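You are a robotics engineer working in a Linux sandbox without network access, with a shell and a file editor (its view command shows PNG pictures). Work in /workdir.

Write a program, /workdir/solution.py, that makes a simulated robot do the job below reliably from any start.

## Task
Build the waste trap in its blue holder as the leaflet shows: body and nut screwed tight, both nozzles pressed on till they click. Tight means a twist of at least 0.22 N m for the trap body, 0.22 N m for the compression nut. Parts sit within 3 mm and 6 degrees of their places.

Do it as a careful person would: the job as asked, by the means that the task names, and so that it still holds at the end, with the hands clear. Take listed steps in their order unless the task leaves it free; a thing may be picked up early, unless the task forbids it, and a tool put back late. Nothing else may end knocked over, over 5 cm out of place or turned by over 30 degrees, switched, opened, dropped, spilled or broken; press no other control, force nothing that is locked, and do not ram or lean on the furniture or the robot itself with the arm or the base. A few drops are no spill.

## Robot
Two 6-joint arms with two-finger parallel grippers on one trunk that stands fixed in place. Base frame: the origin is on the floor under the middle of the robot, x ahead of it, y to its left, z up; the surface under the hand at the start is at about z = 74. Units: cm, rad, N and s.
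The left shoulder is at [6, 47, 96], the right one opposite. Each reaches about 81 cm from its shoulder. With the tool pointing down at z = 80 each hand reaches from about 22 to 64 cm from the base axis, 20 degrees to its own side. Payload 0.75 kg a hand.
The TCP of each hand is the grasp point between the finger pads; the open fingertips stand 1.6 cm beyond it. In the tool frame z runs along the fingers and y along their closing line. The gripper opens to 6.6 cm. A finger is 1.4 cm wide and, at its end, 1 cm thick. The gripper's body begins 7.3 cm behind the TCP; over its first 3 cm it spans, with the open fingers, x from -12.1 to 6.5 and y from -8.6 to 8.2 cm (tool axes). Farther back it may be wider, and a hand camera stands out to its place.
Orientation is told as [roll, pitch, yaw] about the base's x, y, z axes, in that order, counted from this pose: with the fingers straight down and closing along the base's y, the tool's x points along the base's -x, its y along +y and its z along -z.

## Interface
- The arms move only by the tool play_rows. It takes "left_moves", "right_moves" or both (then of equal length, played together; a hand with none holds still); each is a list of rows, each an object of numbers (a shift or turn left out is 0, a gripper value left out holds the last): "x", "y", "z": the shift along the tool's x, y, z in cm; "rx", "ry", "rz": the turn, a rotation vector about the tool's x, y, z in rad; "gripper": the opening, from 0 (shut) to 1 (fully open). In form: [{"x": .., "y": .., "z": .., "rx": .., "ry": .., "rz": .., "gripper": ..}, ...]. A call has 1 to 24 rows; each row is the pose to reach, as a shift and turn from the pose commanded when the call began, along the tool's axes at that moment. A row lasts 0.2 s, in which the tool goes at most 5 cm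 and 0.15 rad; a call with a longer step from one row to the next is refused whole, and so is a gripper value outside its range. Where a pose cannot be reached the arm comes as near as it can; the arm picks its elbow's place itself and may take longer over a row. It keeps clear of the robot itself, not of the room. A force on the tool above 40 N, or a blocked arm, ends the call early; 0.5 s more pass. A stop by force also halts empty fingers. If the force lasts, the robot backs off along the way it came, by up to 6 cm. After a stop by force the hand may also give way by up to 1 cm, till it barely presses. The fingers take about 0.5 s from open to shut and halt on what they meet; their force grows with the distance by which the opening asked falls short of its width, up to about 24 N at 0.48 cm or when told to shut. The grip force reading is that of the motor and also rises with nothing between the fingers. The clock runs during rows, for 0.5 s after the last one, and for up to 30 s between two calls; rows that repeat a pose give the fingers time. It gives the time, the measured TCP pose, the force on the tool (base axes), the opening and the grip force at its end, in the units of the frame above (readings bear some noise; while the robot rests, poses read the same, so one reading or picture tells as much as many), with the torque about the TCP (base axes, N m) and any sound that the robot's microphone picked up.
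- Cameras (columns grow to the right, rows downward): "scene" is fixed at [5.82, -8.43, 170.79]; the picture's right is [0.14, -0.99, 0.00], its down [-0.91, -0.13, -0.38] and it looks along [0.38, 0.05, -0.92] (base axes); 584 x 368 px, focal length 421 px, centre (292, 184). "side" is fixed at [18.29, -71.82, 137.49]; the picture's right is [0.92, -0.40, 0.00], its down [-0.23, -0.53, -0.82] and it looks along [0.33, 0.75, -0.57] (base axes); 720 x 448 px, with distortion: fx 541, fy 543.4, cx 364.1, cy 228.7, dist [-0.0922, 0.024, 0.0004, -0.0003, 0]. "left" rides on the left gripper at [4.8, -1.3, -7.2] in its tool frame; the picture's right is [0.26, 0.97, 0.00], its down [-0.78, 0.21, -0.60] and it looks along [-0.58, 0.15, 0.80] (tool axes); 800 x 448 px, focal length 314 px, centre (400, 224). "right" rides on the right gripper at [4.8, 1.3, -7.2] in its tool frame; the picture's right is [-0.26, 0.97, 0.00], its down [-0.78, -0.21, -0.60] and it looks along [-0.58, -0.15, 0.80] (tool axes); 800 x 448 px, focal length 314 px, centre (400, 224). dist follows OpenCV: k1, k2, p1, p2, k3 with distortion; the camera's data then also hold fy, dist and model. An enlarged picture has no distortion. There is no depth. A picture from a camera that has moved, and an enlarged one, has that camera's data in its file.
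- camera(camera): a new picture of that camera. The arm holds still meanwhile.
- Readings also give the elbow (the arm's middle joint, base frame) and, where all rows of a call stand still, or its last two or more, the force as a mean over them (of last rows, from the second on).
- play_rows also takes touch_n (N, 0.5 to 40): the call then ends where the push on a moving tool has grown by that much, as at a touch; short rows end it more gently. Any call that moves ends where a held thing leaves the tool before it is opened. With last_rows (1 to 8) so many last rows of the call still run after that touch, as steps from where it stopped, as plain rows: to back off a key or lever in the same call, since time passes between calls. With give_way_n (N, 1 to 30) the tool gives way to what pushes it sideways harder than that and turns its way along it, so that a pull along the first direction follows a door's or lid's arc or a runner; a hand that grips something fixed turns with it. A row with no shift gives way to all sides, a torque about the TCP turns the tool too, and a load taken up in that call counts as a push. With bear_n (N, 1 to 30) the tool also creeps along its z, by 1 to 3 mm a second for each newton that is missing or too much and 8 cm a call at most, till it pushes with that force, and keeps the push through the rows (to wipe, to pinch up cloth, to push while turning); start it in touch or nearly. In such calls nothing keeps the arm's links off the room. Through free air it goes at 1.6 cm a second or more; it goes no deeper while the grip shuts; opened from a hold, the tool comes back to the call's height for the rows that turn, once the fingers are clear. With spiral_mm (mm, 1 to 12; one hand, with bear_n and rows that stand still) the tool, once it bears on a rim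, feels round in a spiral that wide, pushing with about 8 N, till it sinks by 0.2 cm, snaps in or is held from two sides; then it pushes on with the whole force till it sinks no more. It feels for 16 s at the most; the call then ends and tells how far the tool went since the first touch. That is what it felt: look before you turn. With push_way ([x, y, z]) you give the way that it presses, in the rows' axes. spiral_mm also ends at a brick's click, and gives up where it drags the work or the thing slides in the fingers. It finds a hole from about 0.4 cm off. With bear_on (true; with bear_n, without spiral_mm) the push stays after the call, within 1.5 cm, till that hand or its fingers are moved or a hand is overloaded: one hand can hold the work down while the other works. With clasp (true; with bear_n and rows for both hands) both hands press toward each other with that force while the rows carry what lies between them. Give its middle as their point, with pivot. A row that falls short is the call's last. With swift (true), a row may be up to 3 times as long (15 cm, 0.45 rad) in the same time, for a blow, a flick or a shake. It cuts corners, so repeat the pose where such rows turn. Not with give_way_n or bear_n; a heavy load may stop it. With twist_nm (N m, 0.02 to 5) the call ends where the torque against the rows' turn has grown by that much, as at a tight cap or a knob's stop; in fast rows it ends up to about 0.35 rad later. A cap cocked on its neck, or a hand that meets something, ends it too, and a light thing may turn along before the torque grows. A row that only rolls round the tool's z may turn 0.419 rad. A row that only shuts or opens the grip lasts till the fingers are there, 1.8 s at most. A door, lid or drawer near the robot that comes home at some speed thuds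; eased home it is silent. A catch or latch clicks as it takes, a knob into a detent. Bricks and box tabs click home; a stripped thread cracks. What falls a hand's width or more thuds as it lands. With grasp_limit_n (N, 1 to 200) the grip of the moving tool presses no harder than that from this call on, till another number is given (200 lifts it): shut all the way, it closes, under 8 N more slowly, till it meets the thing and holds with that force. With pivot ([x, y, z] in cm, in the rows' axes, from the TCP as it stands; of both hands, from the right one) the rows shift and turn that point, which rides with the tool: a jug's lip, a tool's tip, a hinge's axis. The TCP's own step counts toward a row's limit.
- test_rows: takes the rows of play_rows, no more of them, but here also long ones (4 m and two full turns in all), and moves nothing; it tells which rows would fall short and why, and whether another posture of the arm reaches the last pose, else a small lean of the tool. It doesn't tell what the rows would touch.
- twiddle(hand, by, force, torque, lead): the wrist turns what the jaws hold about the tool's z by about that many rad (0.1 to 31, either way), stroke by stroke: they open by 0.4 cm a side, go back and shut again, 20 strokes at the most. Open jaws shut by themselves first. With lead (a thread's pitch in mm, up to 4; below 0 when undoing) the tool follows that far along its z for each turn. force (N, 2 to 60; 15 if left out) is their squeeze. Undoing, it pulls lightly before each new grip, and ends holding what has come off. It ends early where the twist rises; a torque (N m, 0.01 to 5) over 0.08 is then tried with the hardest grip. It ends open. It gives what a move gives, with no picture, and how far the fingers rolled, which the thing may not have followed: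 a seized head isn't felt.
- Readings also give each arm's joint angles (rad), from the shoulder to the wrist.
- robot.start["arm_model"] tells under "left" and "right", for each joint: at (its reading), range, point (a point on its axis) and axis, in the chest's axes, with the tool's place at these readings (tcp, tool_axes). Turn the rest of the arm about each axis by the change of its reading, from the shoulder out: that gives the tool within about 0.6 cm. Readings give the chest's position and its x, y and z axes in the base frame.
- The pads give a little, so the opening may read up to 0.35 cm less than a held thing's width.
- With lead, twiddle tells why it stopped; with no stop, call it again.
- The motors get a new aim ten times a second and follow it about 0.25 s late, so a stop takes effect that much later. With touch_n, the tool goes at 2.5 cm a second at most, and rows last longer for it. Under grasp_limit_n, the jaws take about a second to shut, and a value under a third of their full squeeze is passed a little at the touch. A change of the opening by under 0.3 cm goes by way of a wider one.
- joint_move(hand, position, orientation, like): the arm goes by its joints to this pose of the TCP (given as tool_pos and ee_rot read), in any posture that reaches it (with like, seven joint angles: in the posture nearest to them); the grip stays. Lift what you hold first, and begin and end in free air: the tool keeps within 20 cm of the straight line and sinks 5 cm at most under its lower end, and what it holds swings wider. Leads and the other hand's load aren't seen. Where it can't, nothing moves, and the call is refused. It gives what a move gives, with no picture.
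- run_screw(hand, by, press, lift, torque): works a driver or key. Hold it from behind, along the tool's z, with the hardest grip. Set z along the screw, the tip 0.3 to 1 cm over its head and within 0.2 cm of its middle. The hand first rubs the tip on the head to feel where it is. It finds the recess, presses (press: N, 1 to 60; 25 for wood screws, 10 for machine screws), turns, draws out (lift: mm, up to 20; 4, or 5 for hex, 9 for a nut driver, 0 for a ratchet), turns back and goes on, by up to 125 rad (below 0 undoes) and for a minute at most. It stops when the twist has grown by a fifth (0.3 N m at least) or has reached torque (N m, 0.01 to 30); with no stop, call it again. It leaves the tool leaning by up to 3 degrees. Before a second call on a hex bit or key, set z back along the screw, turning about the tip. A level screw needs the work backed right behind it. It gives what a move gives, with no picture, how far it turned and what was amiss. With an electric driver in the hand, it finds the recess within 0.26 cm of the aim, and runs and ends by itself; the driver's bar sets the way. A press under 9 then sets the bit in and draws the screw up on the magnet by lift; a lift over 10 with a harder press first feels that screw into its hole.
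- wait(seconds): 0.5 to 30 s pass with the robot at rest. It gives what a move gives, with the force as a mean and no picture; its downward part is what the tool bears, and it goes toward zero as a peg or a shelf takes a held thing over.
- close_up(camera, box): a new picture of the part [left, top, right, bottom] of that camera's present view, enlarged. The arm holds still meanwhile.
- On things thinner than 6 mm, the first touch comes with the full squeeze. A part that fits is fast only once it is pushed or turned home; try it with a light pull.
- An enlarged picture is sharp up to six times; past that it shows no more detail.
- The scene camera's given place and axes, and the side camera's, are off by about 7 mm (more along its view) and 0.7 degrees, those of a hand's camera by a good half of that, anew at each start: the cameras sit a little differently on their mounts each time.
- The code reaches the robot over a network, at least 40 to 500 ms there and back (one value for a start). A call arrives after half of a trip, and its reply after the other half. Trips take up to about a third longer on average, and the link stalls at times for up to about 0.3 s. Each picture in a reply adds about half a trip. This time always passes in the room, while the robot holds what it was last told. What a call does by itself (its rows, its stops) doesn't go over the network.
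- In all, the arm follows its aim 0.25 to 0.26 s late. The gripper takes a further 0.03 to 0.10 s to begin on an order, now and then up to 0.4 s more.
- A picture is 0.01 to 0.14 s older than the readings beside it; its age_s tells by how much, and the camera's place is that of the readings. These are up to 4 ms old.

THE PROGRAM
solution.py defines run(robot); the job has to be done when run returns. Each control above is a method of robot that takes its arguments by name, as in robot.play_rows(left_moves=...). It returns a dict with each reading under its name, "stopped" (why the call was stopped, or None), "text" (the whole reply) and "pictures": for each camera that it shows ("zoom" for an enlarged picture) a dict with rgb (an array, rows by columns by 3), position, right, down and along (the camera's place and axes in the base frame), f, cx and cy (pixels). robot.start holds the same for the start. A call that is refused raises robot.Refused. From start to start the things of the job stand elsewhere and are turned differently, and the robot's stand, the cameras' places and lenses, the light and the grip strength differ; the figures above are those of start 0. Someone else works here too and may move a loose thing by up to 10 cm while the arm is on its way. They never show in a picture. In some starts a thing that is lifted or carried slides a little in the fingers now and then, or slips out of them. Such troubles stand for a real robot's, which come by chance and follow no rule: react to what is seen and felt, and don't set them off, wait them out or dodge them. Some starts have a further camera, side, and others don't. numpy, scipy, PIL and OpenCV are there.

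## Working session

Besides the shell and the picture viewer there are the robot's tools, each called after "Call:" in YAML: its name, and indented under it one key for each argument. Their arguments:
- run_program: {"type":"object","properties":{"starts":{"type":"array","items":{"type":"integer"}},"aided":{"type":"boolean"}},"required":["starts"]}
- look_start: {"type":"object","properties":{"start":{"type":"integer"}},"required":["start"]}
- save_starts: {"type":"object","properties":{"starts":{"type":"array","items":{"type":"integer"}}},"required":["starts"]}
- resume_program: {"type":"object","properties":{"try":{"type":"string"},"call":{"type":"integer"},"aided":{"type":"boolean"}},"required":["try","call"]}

Start 0 reads:
time: 0.0
left_tool_pos: [31.64, 15.69, 107.91]
left_ee_rot: [0.012, 0.01, -0.003]
left_force: [-0.9, 0.1, -0.3]
left_moment: [-0.03, -0.02, 0.02]
left_opening: 6.62
left_grip_force: 0.1
left_joint angles: [0.883, 0.171, 0.0, 1.288, 0.002, 1.698, 0.88]
left_elbow: [12.84, 38.54, 124.64]
right_tool_pos: [36.63, -19.97, 99.34]
right_ee_rot: [-0.011, 0.009, 0.003]
right_force: [-0.3, -0.1, -0.3]
right_moment: [0.01, -0.02, -0.01]
right_opening: 6.61
right_grip_force: 0.1
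right_joint angles: [0.724, 0.192, 0.0, 1.546, 0.0, 1.417, 0.719]
right_elbow: [14.77, -39.18, 124.41]
chest position: [-0.01, -0.0, 96.0]
chest axes: [[1.0, 0.0, 0.0], [0.0, 1.0, 0.0], [0.0, 0.0, 1.0]]
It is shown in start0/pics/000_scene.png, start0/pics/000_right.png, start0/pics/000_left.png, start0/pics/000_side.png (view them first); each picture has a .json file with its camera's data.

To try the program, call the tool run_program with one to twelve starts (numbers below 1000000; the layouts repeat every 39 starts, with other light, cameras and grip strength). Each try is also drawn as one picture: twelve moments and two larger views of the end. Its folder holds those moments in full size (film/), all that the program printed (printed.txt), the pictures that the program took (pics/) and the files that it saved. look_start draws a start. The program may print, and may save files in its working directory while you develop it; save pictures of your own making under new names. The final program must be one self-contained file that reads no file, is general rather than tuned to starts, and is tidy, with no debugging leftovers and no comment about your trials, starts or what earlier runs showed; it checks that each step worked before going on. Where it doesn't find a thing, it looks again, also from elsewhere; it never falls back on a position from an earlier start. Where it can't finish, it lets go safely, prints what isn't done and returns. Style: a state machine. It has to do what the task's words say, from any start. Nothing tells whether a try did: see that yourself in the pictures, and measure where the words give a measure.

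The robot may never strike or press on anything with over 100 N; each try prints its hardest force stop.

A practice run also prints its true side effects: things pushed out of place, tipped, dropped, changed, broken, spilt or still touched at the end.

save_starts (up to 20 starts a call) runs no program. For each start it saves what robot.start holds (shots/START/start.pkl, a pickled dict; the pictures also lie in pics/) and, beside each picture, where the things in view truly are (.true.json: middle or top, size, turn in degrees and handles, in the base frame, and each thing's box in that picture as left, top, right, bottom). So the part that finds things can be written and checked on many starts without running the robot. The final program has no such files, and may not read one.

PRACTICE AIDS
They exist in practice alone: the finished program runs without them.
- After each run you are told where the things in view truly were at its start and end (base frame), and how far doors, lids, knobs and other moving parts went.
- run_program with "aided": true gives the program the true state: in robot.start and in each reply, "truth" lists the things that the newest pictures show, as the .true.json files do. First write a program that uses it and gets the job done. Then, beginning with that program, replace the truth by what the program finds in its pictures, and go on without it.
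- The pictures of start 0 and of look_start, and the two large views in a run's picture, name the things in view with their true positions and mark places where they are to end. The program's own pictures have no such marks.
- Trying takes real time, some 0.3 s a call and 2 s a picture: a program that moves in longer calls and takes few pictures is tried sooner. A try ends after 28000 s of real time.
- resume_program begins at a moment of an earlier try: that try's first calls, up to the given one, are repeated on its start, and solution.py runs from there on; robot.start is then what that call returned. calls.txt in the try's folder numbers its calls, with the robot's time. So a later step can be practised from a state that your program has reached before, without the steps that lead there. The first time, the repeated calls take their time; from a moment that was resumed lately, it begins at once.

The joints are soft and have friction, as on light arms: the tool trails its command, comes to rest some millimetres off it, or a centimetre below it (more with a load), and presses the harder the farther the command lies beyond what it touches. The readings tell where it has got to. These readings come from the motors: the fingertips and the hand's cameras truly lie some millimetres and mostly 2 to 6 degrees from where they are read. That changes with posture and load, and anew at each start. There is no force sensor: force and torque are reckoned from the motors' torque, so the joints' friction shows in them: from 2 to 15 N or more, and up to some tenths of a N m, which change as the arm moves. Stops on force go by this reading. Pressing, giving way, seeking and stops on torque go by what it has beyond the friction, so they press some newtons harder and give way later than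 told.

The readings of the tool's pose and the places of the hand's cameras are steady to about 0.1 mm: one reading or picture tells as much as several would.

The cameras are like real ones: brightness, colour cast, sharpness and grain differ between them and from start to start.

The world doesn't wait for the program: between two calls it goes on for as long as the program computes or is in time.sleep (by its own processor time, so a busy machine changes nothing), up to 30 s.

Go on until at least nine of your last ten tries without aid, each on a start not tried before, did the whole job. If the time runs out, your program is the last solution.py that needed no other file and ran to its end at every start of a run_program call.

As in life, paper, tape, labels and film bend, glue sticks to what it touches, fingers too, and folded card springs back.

```bash
cd /workdir; ls -laR . | head -50; cat start0/pics/*.json; nproc; free -g; python3 -V; pip list 2>/dev/null
```

```text
.:
total 16
drwxr-xr-x  4 agent agent 4096 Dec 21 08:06 .
drwxr-xr-x 22 root  root  4096 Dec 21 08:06 ..
drwxr-xr-x  2 agent agent 4096 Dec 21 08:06 pics
drwxr-xr-x  3 agent agent 4096 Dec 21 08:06 start0

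./pics:
total 8
drwxr-xr-x 2 agent agent 4096 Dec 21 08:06 .
drwxr-xr-x 4 agent agent 4096 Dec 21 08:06 ..

./start0:
total 12
drwxr-xr-x 3 agent agent 4096 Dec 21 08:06 .
drwxr-xr-x 4 agent agent 4096 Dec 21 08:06 ..
drwxr-xr-x 2 agent agent 4096 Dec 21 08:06 pics

./start0/pics:
total 1740
drwxr-xr-x 2 agent agent   4096 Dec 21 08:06 .
drwxr-xr-x 3 agent agent   4096 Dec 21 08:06 ..
-rw-r--r-- 1 agent agent    195 Jan  1  1970 000_left.json
-rw-r--r-- 1 agent agent 503384 Jan  1  1970 000_left.png
-rw-r--r-- 1 agent agent    196 Jan  1  1970 000_right.json
-rw-r--r-- 1 agent agent 470444 Jan  1  1970 000_right.png
-rw-r--r-- 1 agent agent    194 Jan  1  1970 000_scene.json
-rw-r--r-- 1 agent agent 337795 Jan  1  1970 000_scene.png
-rw-r--r-- 1 agent agent    274 Jan  1  1970 000_side.json
-rw-r--r-- 1 agent agent 440617 Jan  1  1970 000_side.png
{"position": [26.88, 14.2, 115.09], "right": [-0.2509, 0.9679, 0.0157], "down": [0.7833, 0.1934, 0.5908], "along": [0.5688, 0.1605, -0.8067], "f": 314.5, "cx": 400.0, "cy": 224.0, "age_s": 0.026}{"position": [31.91, -18.57, 106.64], "right": [0.2543, 0.967, -0.0108], "down": [0.782, -0.1991, 0.5905], "along": [0.569, -0.1587, -0.8069], "f": 314.5, "cx": 400.0, "cy": 224.0, "age_s": 0.035}{"position": [5.82, -8.43, 170.79], "right": [0.1436, -0.9896, 0.0], "down": [-0.9144, -0.1327, -0.3824], "along": [0.3784, 0.0549, -0.924], "f": 420.6, "cx": 292.0, "cy": 184.0, "age_s": 0.027}{"position": [18.29, -71.82, 137.49], "right": [0.9152, -0.403, 0.0], "down": [-0.2317, -0.5261, -0.8183], "along": [0.3298, 0.7489, -0.5748], "f": 541.0, "cx": 364.1, "cy": 228.7, "fy": 543.4, "dist": [-0.0922, 0.024, 0.0004, -0.0003, 0], "model": "radial", "age_s": 0.034}2
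               total        used        free      shared  buff/cache   available
Mem:               3           0           3           0           0           3
Swap:              0           0           0
Python 3.13.15
```

View /workdir/start0/pics/000_scene.png

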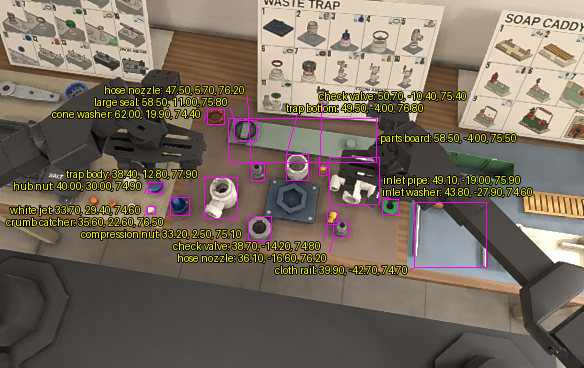

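View /workdir/start0/pics/000_side.png

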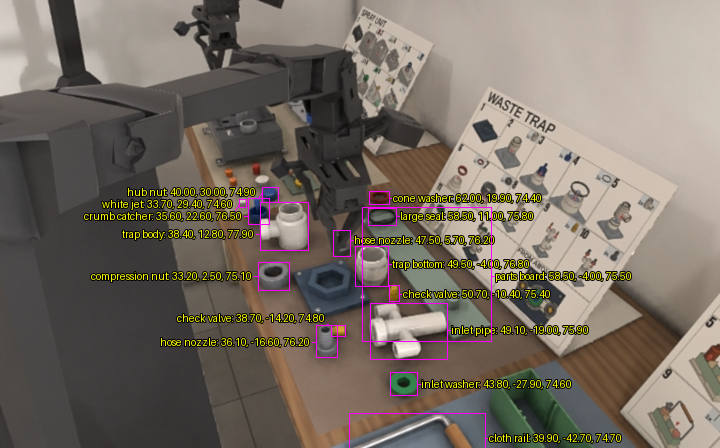

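View /workdir/start0/pics/000_left.png

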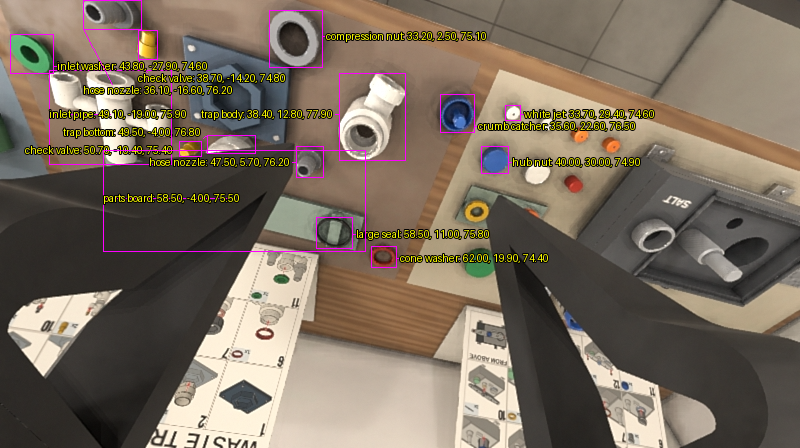

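View /workdir/start0/pics/000_right.png

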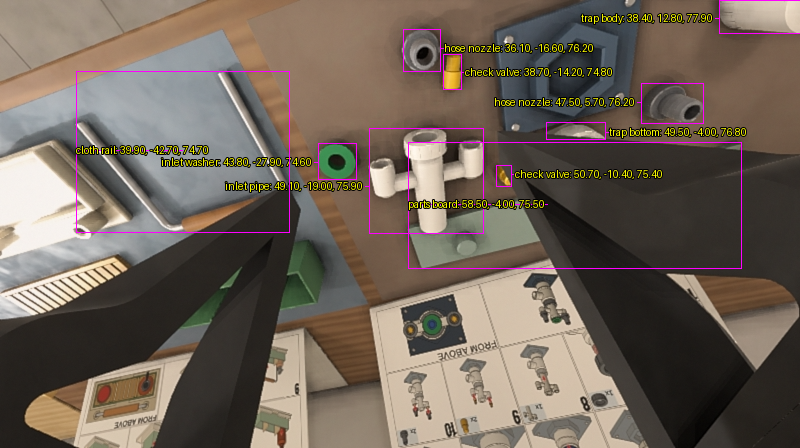

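```bash
cd /workdir; cat > solution.py <<'EOF'
import numpy as np, pickle
from PIL import Image
def run(robot):
    s = robot.start
    print({k:(type(v) if k in('pictures',) else v) for k,v in s.items()})
    def sv(r,name):
        Image.fromarray(r['pictures']['zoom']['rgb']).save(name+'.png')
        print({k:v for k,v in r['pictures']['zoom'].items() if k!='rgb'}, r['pictures']['zoom']['rgb'].shape)
    r = robot.close_up(camera='scene', box=[250,0,450,125]); sv(r,'z1')
    print(r['text'])
    r = robot.close_up(camera='scene', box=[255,0,355,62]); sv(r,'z2')
    r = robot.close_up(camera='scene', box=[345,0,445,62]); sv(r,'z3')
    r = robot.close_up(camera='scene', box=[255,55,355,117]); sv(r,'z4')
    r = robot.close_up(camera='scene', box=[345,55,445,117]); sv(r,'z5')
    r = robot.close_up(camera='scene', box=[160,100,420,260]); sv(r,'z6')
    r = robot.close_up(camera='side', box=[400,80,700,350]); sv(r,'z7')
    r = robot.close_up(camera='side', box=[230,180,470,410]); sv(r,'z8')
    r = robot.close_up(camera='right', box=[360,270,640,448]); sv(r,'z9')
EOF
```

```text
(no output)
```

Call:
run_program:
  starts: [0]
  aided: true

```text
start 0: the program ran to its end; ended at 4 s after 9 calls; force stops 0; side effects: none; picture: runs/001_start0/film.png
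truly, at the start (base frame, cm): trap bottom middle [49.5, -4.0, 76.8], turned -172.0 degrees; crumb catcher middle [35.6, 22.6, 76.5], turned 2.0 degrees; large seal middle [58.5, 11.0, 75.8], turned -90.0 degrees; cone washer middle [62.0, 19.9, 74.4], turned 166.0 degrees; inlet pipe middle [49.1, -19.0, 75.9], turned 82.0 degrees; check valve middle [50.7, -10.4, 75.4], turned 53.0 degrees; check valve middle [38.7, -14.2, 74.8], turned -107.0 degrees; inlet washer middle [43.8, -27.9, 74.6], turned -88.0 degrees; trap body middle [38.4, 12.8, 77.9], turned 165.0 degrees; compression nut middle [33.2, 2.5, 75.1], turned -124.0 degrees; hose nozzle middle [47.5, 5.7, 76.2], turned 93.0 degrees; hose nozzle middle [36.1, -16.6, 76.2], turned 133.0 degrees; cloth rail middle [39.9, -42.7, 74.7], turned -90.0 degrees; white jet middle [33.7, 29.4, 74.6], turned -90.0 degrees; parts board middle [58.5, -4.0, 75.5], turned -90.0 degrees; hub nut middle [40.0, 30.0, 74.9], turned -90.0 degrees
truly, at the end (base frame, cm): trap bottom middle [49.5, -4.0, 76.8], turned -172.0 degrees; crumb catcher middle [35.6, 22.6, 76.5], turned 2.0 degrees; large seal middle [58.5, 11.0, 75.8], turned -90.0 degrees; cone washer middle [62.0, 19.9, 74.4], turned 166.0 degrees; inlet pipe middle [49.1, -19.0, 75.9], turned 82.0 degrees; check valve middle [50.7, -10.4, 75.4], turned 53.0 degrees; check valve middle [38.7, -14.2, 74.8], turned -107.0 degrees; inlet washer middle [43.8, -27.9, 74.6], turned -88.0 degrees; trap body middle [38.4, 12.8, 77.9], turned 165.0 degrees; compression nut middle [33.2, 2.5, 75.1], turned -124.0 degrees; hose nozzle middle [47.5, 5.7, 76.2], turned 93.0 degrees; hose nozzle middle [36.1, -16.6, 76.2], turned 133.0 degrees; cloth rail middle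 [39.9, -42.7, 74.7], turned -90.0 degrees; white jet middle [33.7, 29.4, 74.6], turned -90.0 degrees; parts board middle [58.5, -4.0, 75.5], turned -90.0 degrees; hub nut middle [40.0, 30.0, 74.9], turned -90.0 degrees
[-0.01, -0.01, -0.9999]], 'slides': [False, False, False, False, False, False, False], 'tcp': [36.64, -19.96, 3.33], 'tool_axes': [[-1.0, -0.0031, 0.0092], [-0.0032, 0.9999, -0.0099], [-0.0092, -0.01, -0.9999]]}}}
{'position': array([  5.82,  -8.43, 170.79]), 'right': array([ 0.1436, -0.9896,  0.    ]), 'down': array([-0.9144, -0.1327, -0.3824]), 'along': array([ 0.3784,  0.0549, -0.924 ]), 'f': 1228.3, 'cx': 122.6, 'cy': 537.3, 'age_s': 0.043} (368, 584, 3)
2.92 times; it has an f, cx and cy of its own
{'position': array([  5.82,  -8.43, 170.79]), 'right': array([ 0.1436, -0.9896,  0.    ]), 'down': array([-0.9144, -0.1327, -0.3824]), 'along': array([ 0.3784,  0.0549, -0.924 ]), 'f': 2456.6, 'cx': 216.1, 'cy': 1074.6, 'age_s': 0.047} (368, 584, 3)
{'position': array([  5.82,  -8.43, 170.79]), 'right': array([ 0.1436, -0.9896,  0.    ]), 'down': array([-0.9144, -0.1327, -0.3824]), 'along': array([ 0.3784,  0.0549, -0.924 ]), 'f': 2456.6, 'cx': -309.5, 'cy': 1074.6, 'age_s': 0.025} (368, 584, 3)
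{'position': array([  5.82,  -8.43, 170.79]), 'right': array([ 0.1436, -0.9896,  0.    ]), 'down': array([-0.9144, -0.1327, -0.3824]), 'along': array([ 0.3784,  0.0549, -0.924 ]), 'f': 2456.6, 'cx': 216.1, 'cy': 756.3, 'age_s': 0.053} (368, 584, 3)
{'position': array([  5.82,  -8.43, 170.79]), 'right': array([ 0.1436, -0.9896,  0.    ]), 'down': array([-0.9144, -0.1327, -0.3824]), 'along': array([ 0.3784,  0.0549, -0.924 ]), 'f': 2456.6, 'cx': -309.5, 'cy': 756.3, 'age_s': 0.038} (368, 584, 3)
{'position': array([  5.82,  -8.43, 170.79]), 'right': array([ 0.1436, -0.9896,  0.    ]), 'down': array([-0.9144, -0.1327, -0.3824]), 'along': array([ 0.3784,  0.0549, -0.924 ]), 'f': 944.8, 'cx': 296.5, 'cy': 193.0, 'age_s': 0.029} (368, 584, 3)
{'position': array([ 18.29, -71.82, 137.49]), 'right': array([ 0.9152, -0.403 ,  0.    ]), 'down': array([-0.2317, -0.5261, -0.8183]), 'along': array([ 0.3298,  0.7489, -0.5748]), 'f': 869.7, 'cx': 98.4, 'cy': 248.2, 'age_s': 0.02} (450, 720, 3)
{'position': array([ 18.29, -71.82, 137.49]), 'right': array([ 0.9152, -0.403 ,  0.    ]), 'down': array([-0.2317, -0.5261, -0.8183]), 'along': array([ 0.3298,  0.7489, -0.5748]), 'f': 1048.8, 'cx': 387.9, 'cy': 94.6, 'age_s': 0.041} (450, 720, 3)
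{'position': array([ 31.91, -18.59, 106.63]), 'right': array([ 0.254 ,  0.9671, -0.0116]), 'down': array([ 0.7817, -0.1982,  0.5913]), 'along': array([ 0.5696, -0.1593, -0.8063]), 'f': 791.5, 'cx': 148.3, 'cy': -115.8, 'age_s': 0.026} (448, 800, 3)
```

Call:
save_starts:
  starts: [0,1,2,3,4,5,6,7,8,9,10,11]

```text
shots/0: start.pkl, pics/000_scene.true.json, pics/000_right.true.json, pics/000_left.true.json, pics/000_side.true.json
shots/1: start.pkl, pics/000_scene.true.json, pics/000_right.true.json, pics/000_left.true.json, pics/000_side.true.json
shots/2: start.pkl, pics/000_scene.true.json, pics/000_right.true.json, pics/000_left.true.json, pics/000_side.true.json
shots/3: start.pkl, pics/000_scene.true.json, pics/000_right.true.json, pics/000_left.true.json, pics/000_side.true.json
shots/4: start.pkl, pics/000_scene.true.json, pics/000_right.true.json, pics/000_left.true.json, pics/000_side.true.json
shots/5: start.pkl, pics/000_scene.true.json, pics/000_right.true.json, pics/000_left.true.json, pics/000_side.true.json
shots/6: start.pkl, pics/000_scene.true.json, pics/000_right.true.json, pics/000_left.true.json, pics/000_side.true.json
shots/7: start.pkl, pics/000_scene.true.json, pics/000_right.true.json, pics/000_left.true.json, pics/000_side.true.json
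shots/8: start.pkl, pics/000_scene.true.json, pics/000_right.true.json, pics/000_left.true.json, pics/000_side.true.json
shots/9: start.pkl, pics/000_scene.true.json, pics/000_right.true.json, pics/000_left.true.json, pics/000_side.true.json
shots/10: start.pkl, pics/000_scene.true.json, pics/000_right.true.json, pics/000_left.true.json, pics/000_side.true.json
shots/11: start.pkl, pics/000_scene.true.json, pics/000_right.true.json, pics/000_left.true.json, pics/000_side.true.json
```

```bash
cd /workdir; ls -R runs | head -60; cat runs/001_start0/printed.txt | cut -c1-6000; cat runs/001_start0/calls.txt; cat shots/0/pics/000_scene.true.json; ls -R shots/1
```

```text
runs:
001_start0

runs/001_start0:
calls.txt
film
film.png
pics
printed.txt
solution.py
z1.png
z2.png
z3.png
z4.png
z5.png
z6.png
z7.png
z8.png
z9.png

runs/001_start0/film:
00_0s.png
01_0s.png
02_0s.png
03_0s.png
04_0s.png
05_0s.png
06_4s.png
07_4s.png
08_4s.png
09_4s.png
10_4s.png
11_4s.png

runs/001_start0/pics:
000_left.json
000_left.png
000_right.json
000_right.png
000_scene.json
000_scene.png
000_side.json
000_side.png
001_zoom.json
001_zoom.png
002_zoom.json
002_zoom.png
003_zoom.json
003_zoom.png
004_zoom.json
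004_zoom.png
005_zoom.json
005_zoom.png
006_zoom.json
006_zoom.png
007_zoom.json
007_zoom.png
008_zoom.json
008_zoom.png
009_zoom.json
{'stopped': None, 'text': 'time: 0.0\nleft_tool_pos: [31.64, 15.69, 107.91]\nleft_ee_rot: [0.012, 0.01, -0.003]\nleft_force: [-0.9, 0.1, -0.3]\nleft_moment: [-0.03, -0.02, 0.02]\nleft_opening: 6.62\nleft_grip_force: 0.1\nleft_joint angles: [0.883, 0.171, 0.0, 1.288, 0.002, 1.698, 0.88]\nleft_elbow: [12.84, 38.54, 124.64]\nright_tool_pos: [36.63, -19.97, 99.34]\nright_ee_rot: [-0.011, 0.009, 0.003]\nright_force: [-0.3, -0.1, -0.3]\nright_moment: [0.01, -0.02, -0.01]\nright_opening: 6.61\nright_grip_force: 0.1\nright_joint angles: [0.724, 0.192, 0.0, 1.546, 0.0, 1.417, 0.719]\nright_elbow: [14.77, -39.18, 124.41]\nchest position: [-0.01, -0.0, 96.0]\nchest axes: [[1.0, 0.0, 0.0], [0.0, 1.0, 0.0], [0.0, 0.0, 1.0]]', 'time': 0.0, 'left_tool_pos': [31.64, 15.69, 107.91], 'left_ee_rot': [0.012, 0.01, -0.003], 'left_force': [-0.9, 0.1, -0.3], 'left_moment': [-0.03, -0.02, 0.02], 'left_opening': 6.62, 'left_grip_force': 0.1, 'left_joint angles': [0.883, 0.171, 0.0, 1.288, 0.002, 1.698, 0.88], 'left_elbow': [12.84, 38.54, 124.64], 'right_tool_pos': [36.63, -19.97, 99.34], 'right_ee_rot': [-0.011, 0.009, 0.003], 'right_force': [-0.3, -0.1, -0.3], 'right_moment': [0.01, -0.02, -0.01], 'right_opening': 6.61, 'right_grip_force': 0.1, 'right_joint angles': [0.724, 0.192, 0.0, 1.546, 0.0, 1.417, 0.719], 'right_elbow': [14.77, -39.18, 124.41], 'chest position': [-0.01, -0.0, 96.0], 'chest axes': [[1.0, 0.0, 0.0], [0.0, 1.0, 0.0], [0.0, 0.0, 1.0]], 'truth': [{'name': 'trap bottom', 'centre': [49.5, -4.0, 76.8], 'size': [5.6, 5.6, 5.6], 'yaw': -172.0, 'tilt': 0, 'foot_top_z': [74.0, 79.6]}, {'name': 'crumb catcher', 'centre': [35.6, 22.6, 76.5], 'size': [4.0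, 4.0, 5.0], 'yaw': 2.0, 'tilt': 0, 'foot_top_z': [74.0, 79.0]}, {'name': 'large seal', 'centre': [58.5, 11.0, 75.8], 'size': [5.8, 5.8, 0.5], 'yaw': -90.0, 'tilt': 0, 'foot_top_z': [75.6, 76.1]}, {'name': 'cone washer', 'centre': [62.0, 19.9, 74.4], 'size': [4.3, 4.3, 0.9], 'yaw': 166.0, 'tilt': 0, 'foot_top_z': [74.0, 74.9]}, {'name': 'inlet pipe', 'centre': [49.1, -19.0, 75.9], 'size': [12.1, 4.2, 11.5], 'yaw': 82.0, 'tilt': 87, 'foot_top_z': [72.7, 79.1]}, {'name': 'check valve', 'centre': [50.7, -10.4, 75.4], 'size': [1.6, 1.6, 2.8], 'yaw': 53.0, 'tilt': 0, 'foot_top_z': [74.0, 76.8]}, {'name': 'check valve', 'centre': [38.7, -14.2, 74.8], 'size': [1.6, 1.6, 2.8], 'yaw': -107.0, 'tilt': 90, 'foot_top_z': [73.7, 75.9]}, {'name': 'inlet washer', 'centre': [43.8, -27.9, 74.6], 'size': [4.0, 4.0, 1.2], 'yaw': -88.0, 'tilt': 0, 'foot_top_z': [74.0, 75.2]}, {'name': 'trap body', 'centre': [38.4, 12.8, 77.9], 'size': [8.9, 5.8, 7.8], 'yaw': 165.0, 'tilt': 0, 'foot_top_z': [74.0, 81.8]}, {'name': 'compression nut', 'centre': [33.2, 2.5, 75.1], 'size': [5.3, 5.3, 2.2], 'yaw': -124.0, 'tilt': 0, 'foot_top_z': [74.0, 76.2]}, {'name': 'hose nozzle', 'centre': [47.5, 5.7, 76.2], 'size': [3.2, 3.2, 4.4], 'yaw': 93.0, 'tilt': 0, 'foot_top_z': [74.0, 78.4]}, {'name': 'hose nozzle', 'centre': [36.1, -16.6, 76.2], 'size': [3.2, 3.2, 4.4], 'yaw': 133.0, 'tilt': 0, 'foot_top_z': [74.0, 78.4]}, {'name': 'cloth rail', 'centre': [39.9, -42.7, 74.7], 'size': [16.8, 1.8, 14.4], 'yaw': -90.0, 'tilt': 88, 'foot_top_z': [73.5, 75.8]}, {'name': 'white jet', 'centre': [33.7, 29.4, 74.6], 'size': [1.6, 1.6, 1.3], 'yaw': -90.0, 'tilt': 0, 'foot_top_z': [74.0, 75.3]}, {'name': 'parts board', 'centre': [58.5, -4.0, 75.5], 'size': [38.0, 7.2, 3.0], 'yaw': -90.0, 'tilt': 0, 'foot_top_z': [74.0, 77.0]},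 {'name': 'hub nut', 'centre': [40.0, 30.0, 74.9], 'size': [3.3, 3.3, 1.8], 'yaw': -90.0, 'tilt': 0, 'foot_top_z': [74.0, 75.8]}], 'pictures': <class 'dict'>, 'arm_model': {'left': {'at': [0.88401, 0.17087, 0.0, 1.28823, 0.00122, 1.69873, 0.8793], 'range': [[-3.05433, 3.05433], [-1.81514, 1.22173], [0.0, 0.0], [0.03491, 3.10669], [-3.05433, 3.05433], [-1.8326, 2.19911], [-3.05433, 3.05433]], 'point': [[6.0, 47.0, -4.81], [6.0, 47.0, 0.0], [6.0, 47.0, 0.0], [12.96, 38.52, 28.55], [25.56, 23.15, 30.78], [31.86, 15.46, 31.89], [31.74, 15.59, 21.42]], 'axis': [[0.0, 0.0, -1.0], [0.7732, 0.6341, 0.0], [0.0, 0.0, 0.0], [0.7732, 0.6341, 0.0], [-0.6302, 0.7684, -0.1114], [0.7733, 0.634, -0.0012], [0.0113, -0.0119, 0.9999]], 'slides': [False, False, False, False, False, False, False], 'tcp': [31.64, 15.7, 11.92], 'tool_axes': [[-0.9999, 0.0039, 0.0106], [0.004, 0.9999, 0.0118], [-0.0106, 0.0119, -0.9999]]}, 'right': {'at': [0.72361, 0.19164, 0.0, 1.54689, -0.00087, 1.41703, 0.71977], 'range': [[-3.05433, 3.05433], [-1.81514, 1.22173], [0.0, 0.0], [0.03491, 3.10669], [-3.05433, 3.05433], [-1.8326, 2.19911], [-3.05433, 3.05433]], 'point': [[6.0, -47.0, -4.8], [6.0, -47.0, 0.0], [6.0, -47.0, 0.0], [14.66, -39.34, 28.32], [29.44, -26.29, 24.97], [36.83, -19.76, 23.3], [36.73, -19.87, 12.83]], 'axis': [[0.0, 0.0, 1.0], [-0.6621, 0.7494, 0.0], [0.0, 0.0, 0.0], [-0.6621, 0.7494, 0.0], [0.7389, 0.6528, -0.1671], [-0.6622, 0.7493, -0.0009], [-0.01, -0.01, -0.9999]], 'slides': [False, False, False, False, False, False, False], 'tcp': [36.64, -19.96, 3.33], 'tool_axes': [[-1.0, -0.0031, 0.0092], [-0.0032, 0.9999, -0.0099], [-0.0092, -0.01, -0.9999]]}}}
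{'position': array([  5.82,  -8.43, 170.79]), 'right': array([ 0.1436, -0.9896,  0.    ]), 'down': array([-0.9144, -0.1327, -0.3824]), 'along': array([ 0.3784,  0.0549, -0.924 ]), 'f': 1228.3, 'cx': 122.6, 'cy': 537.3, 'age_s': 0.043} (368, 584, 3)
2.92 times; it has an f, cx and cy of its own
{'position': array([  5.82,  -8.43, 170.79]), 'right': array([ 0.1436, -0.9896,  0.    ]), 'down': array([-0.9144, -0.1327, -0.3824]), 'along': array([ 0.3784,  0.0549, -0.924 ]), 'f': 2456.6, 'cx': 216.1, 'cy': 1074.6, 'age_s': 0.047} (368, 584, 3)
{'position': array([  5.82,  -8.43, 170.79]), 'right': array([ 0.1436, -0.9896,  0.    ]), 'down': array([-0.9144, -0.1327, -0.3824]), 'along': array([ 0.3784,  0.0549, -0.924 ]), 'f': 2456.6, 'cx': -309.5, 'cy': 1074.6, 'age_s': 0.025} (368, 584, 3)
{'position': array([  5.82,  -8.43, 170.79]), 'right': array([ 0.1436, -0.9896,  0.    ]), 'down': array([-0.9144, -0.1327, -0.3824]), 'along': array([ 0.3784,  0.0549, -0.924 ]), 'f': 2456.6, 'cx': 216.1, 'cy': 756.3, 'age_s': 0.053} (368, 584, 3)
{'position': array([  5.82,  -8.43, 170.79]), 'right': array([ 0.1436, -0.9896,  0.    ]), 'down': array([-0.9144, -0.1327, -0.3824]), 'along': array([ 0.3784,  0.0549, -0.924 ]), 'f': 2456.6, 'cx': -309.5, 'cy': 756.3, 'age_s': 0.038} (368, 584, 3)
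{'position': array([  5.82,  -8.43, 170.79]), 'right': array([ 0.1436, -0.9896,  0.    ]), 'down': array([-0.9144, -0.1327, -0.3824]), 'along': array([ 0.3784,  0.0549, -0.924 ]), 'f': 944.8, 'cx': 296.5, 'cy': 193.0, 'age_s': 0.029} (368, 584, 3)
{'position': array([ 18.29, -71.82, 137.49]), 'right': array([ 0.9152, -0.403 ,  0.    ]), 'down': array([-0.2317, -0.5261, -0.8183]), 'along': array([ 0.3298,  0.7489, -0.5748]), 'f': 869.7, 'cx': 98.4, 'cy': 248.2, 'age_s': 0.02} (450, 720, 3)
{'position': array([ 18.29, -71.82, 137.49]), 'right': array([ 0.9152, -0.403 ,  0.    ]), 'down': array([-0.2317, -0.5261, -0.8183]), 'along': array([ 0.3298,  0.7489, -0.5748]), 'f': 1048.8, 'cx': 387.9, 'cy': 94.6, 'age_s': 0.041} (450, 720, 3)
{'position': array([ 31.91, -18.59, 106.63]), 'right': array([ 0.254 ,  0.9671, -0.0116]), 'down': array([ 0.7817, -0.1982,  0.5913]), 'along': array([ 0.5696, -0.1593, -0.8063]), 'f': 791.5, 'cx': 148.3, 'cy': -115.8, 'age_s': 0.026} (448, 800, 3)
1 0.1 s close_up
2 0.6 s close_up
3 1.1 s close_up
4 1.5 s close_up
5 1.9 s close_up
6 2.4 s close_up
7 2.8 s close_up
8 3.4 s close_up
9 3.9 s close_up
{"time_s": 0.0, "things": [{"name": "trap bottom", "centre": [49.5, -4.0, 76.8], "size": [5.6, 5.6, 5.6], "yaw": -172.0, "tilt": 0, "foot_top_z": [74.0, 79.6], "box": [286, 154, 308, 180]}, {"name": "crumb catcher", "centre": [35.6, 22.6, 76.5], "size": [4.0, 4.0, 5.0], "yaw": 2.0, "tilt": 0, "foot_top_z": [74.0, 79.0], "box": [170, 197, 189, 215]}, {"name": "large seal", "centre": [58.5, 11.0, 75.8], "size": [5.8, 5.8, 0.5], "yaw": -90.0, "tilt": 0, "foot_top_z": [75.6, 76.1], "box": [234, 120, 256, 140]}, {"name": "cone washer", "centre": [62.0, 19.9, 74.4], "size": [4.3, 4.3, 0.9], "yaw": 166.0, "tilt": 0, "foot_top_z": [74.0, 74.9], "box": [207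, 109, 224, 124]}, {"name": "inlet pipe", "centre": [49.1, -19.0, 75.9], "size": [12.1, 4.2, 11.5], "yaw": 82.0, "tilt": 87, "foot_top_z": [72.7, 79.1], "box": [329, 157, 379, 204]}, {"name": "check valve", "centre": [50.7, -10.4, 75.4], "size": [1.6, 1.6, 2.8], "yaw": 53.0, "tilt": 0, "foot_top_z": [74.0, 76.8], "box": [319, 166, 326, 175]}, {"name": "check valve", "centre": [38.7, -14.2, 74.8], "size": [1.6, 1.6, 2.8], "yaw": -107.0, "tilt": 90, "foot_top_z": [73.7, 75.9], "box": [327, 211, 337, 224]}, {"name": "inlet washer", "centre": [43.8, -27.9, 74.6], "size": [4.0, 4.0, 1.2], "yaw": -88.0, "tilt": 0, "foot_top_z": [74.0, 75.2], "box": [382, 199, 398, 214]}, {"name": "trap body", "centre": [38.4, 12.8, 77.9], "size": [8.9, 5.8, 7.8], "yaw": 165.0, "tilt": 0, "foot_top_z": [74.0, 81.8], "box": [204, 177, 237, 218]}, {"name": "compression nut", "centre": [33.2, 2.5, 75.1], "size": [5.3, 5.3, 2.2], "yaw": -124.0, "tilt": 0, "foot_top_z": [74.0, 76.2], "box": [248, 216, 271, 240]}, {"name": "hose nozzle", "centre": [47.5, 5.7, 76.2], "size": [3.2, 3.2, 4.4], "yaw": 93.0, "tilt": 0, "foot_top_z": [74.0, 78.4], "box": [251, 163, 264, 180]}, {"name": "hose nozzle", "centre": [36.1, -16.6, 76.2], "size": [3.2, 3.2, 4.4], "yaw": 133.0, "tilt": 0, "foot_top_z": [74.0, 78.4], "box": [333, 221, 348, 237]}, {"name": "cloth rail", "centre": [39.9, -42.7, 74.7], "size": [16.8, 1.8, 14.4], "yaw": -90.0, "tilt": 88, "foot_top_z": [73.5, 75.8], "box": [414, 202, 486, 267]}, {"name": "white jet", "centre": [33.7, 29.4, 74.6], "size": [1.6, 1.6, 1.3], "yaw": -90.0, "tilt": 0, "foot_top_z": [74.0, 75.3], "box": [147, 206, 155, 214]}, {"name": "parts board", "centre": [58.5, -4.0, 75.5], "size": [38.0, 7.2, 3.0], "yaw": -90.0, "tilt": 0, "foot_top_z": [74.0, 77.0], "box": [228, 118, 376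, 162]}, {"name": "hub nut", "centre": [40.0, 30.0, 74.9], "size": [3.3, 3.3, 1.8], "yaw": -90.0, "tilt": 0, "foot_top_z": [74.0, 75.8], "box": [148, 182, 163, 193]}]}shots/1:
pics
start.pkl

shots/1/pics:
000_left.json
000_left.png
000_left.true.json
000_right.json
000_right.png
000_right.true.json
000_scene.json
000_scene.png
000_scene.true.json
000_side.json
000_side.png
000_side.true.json
```

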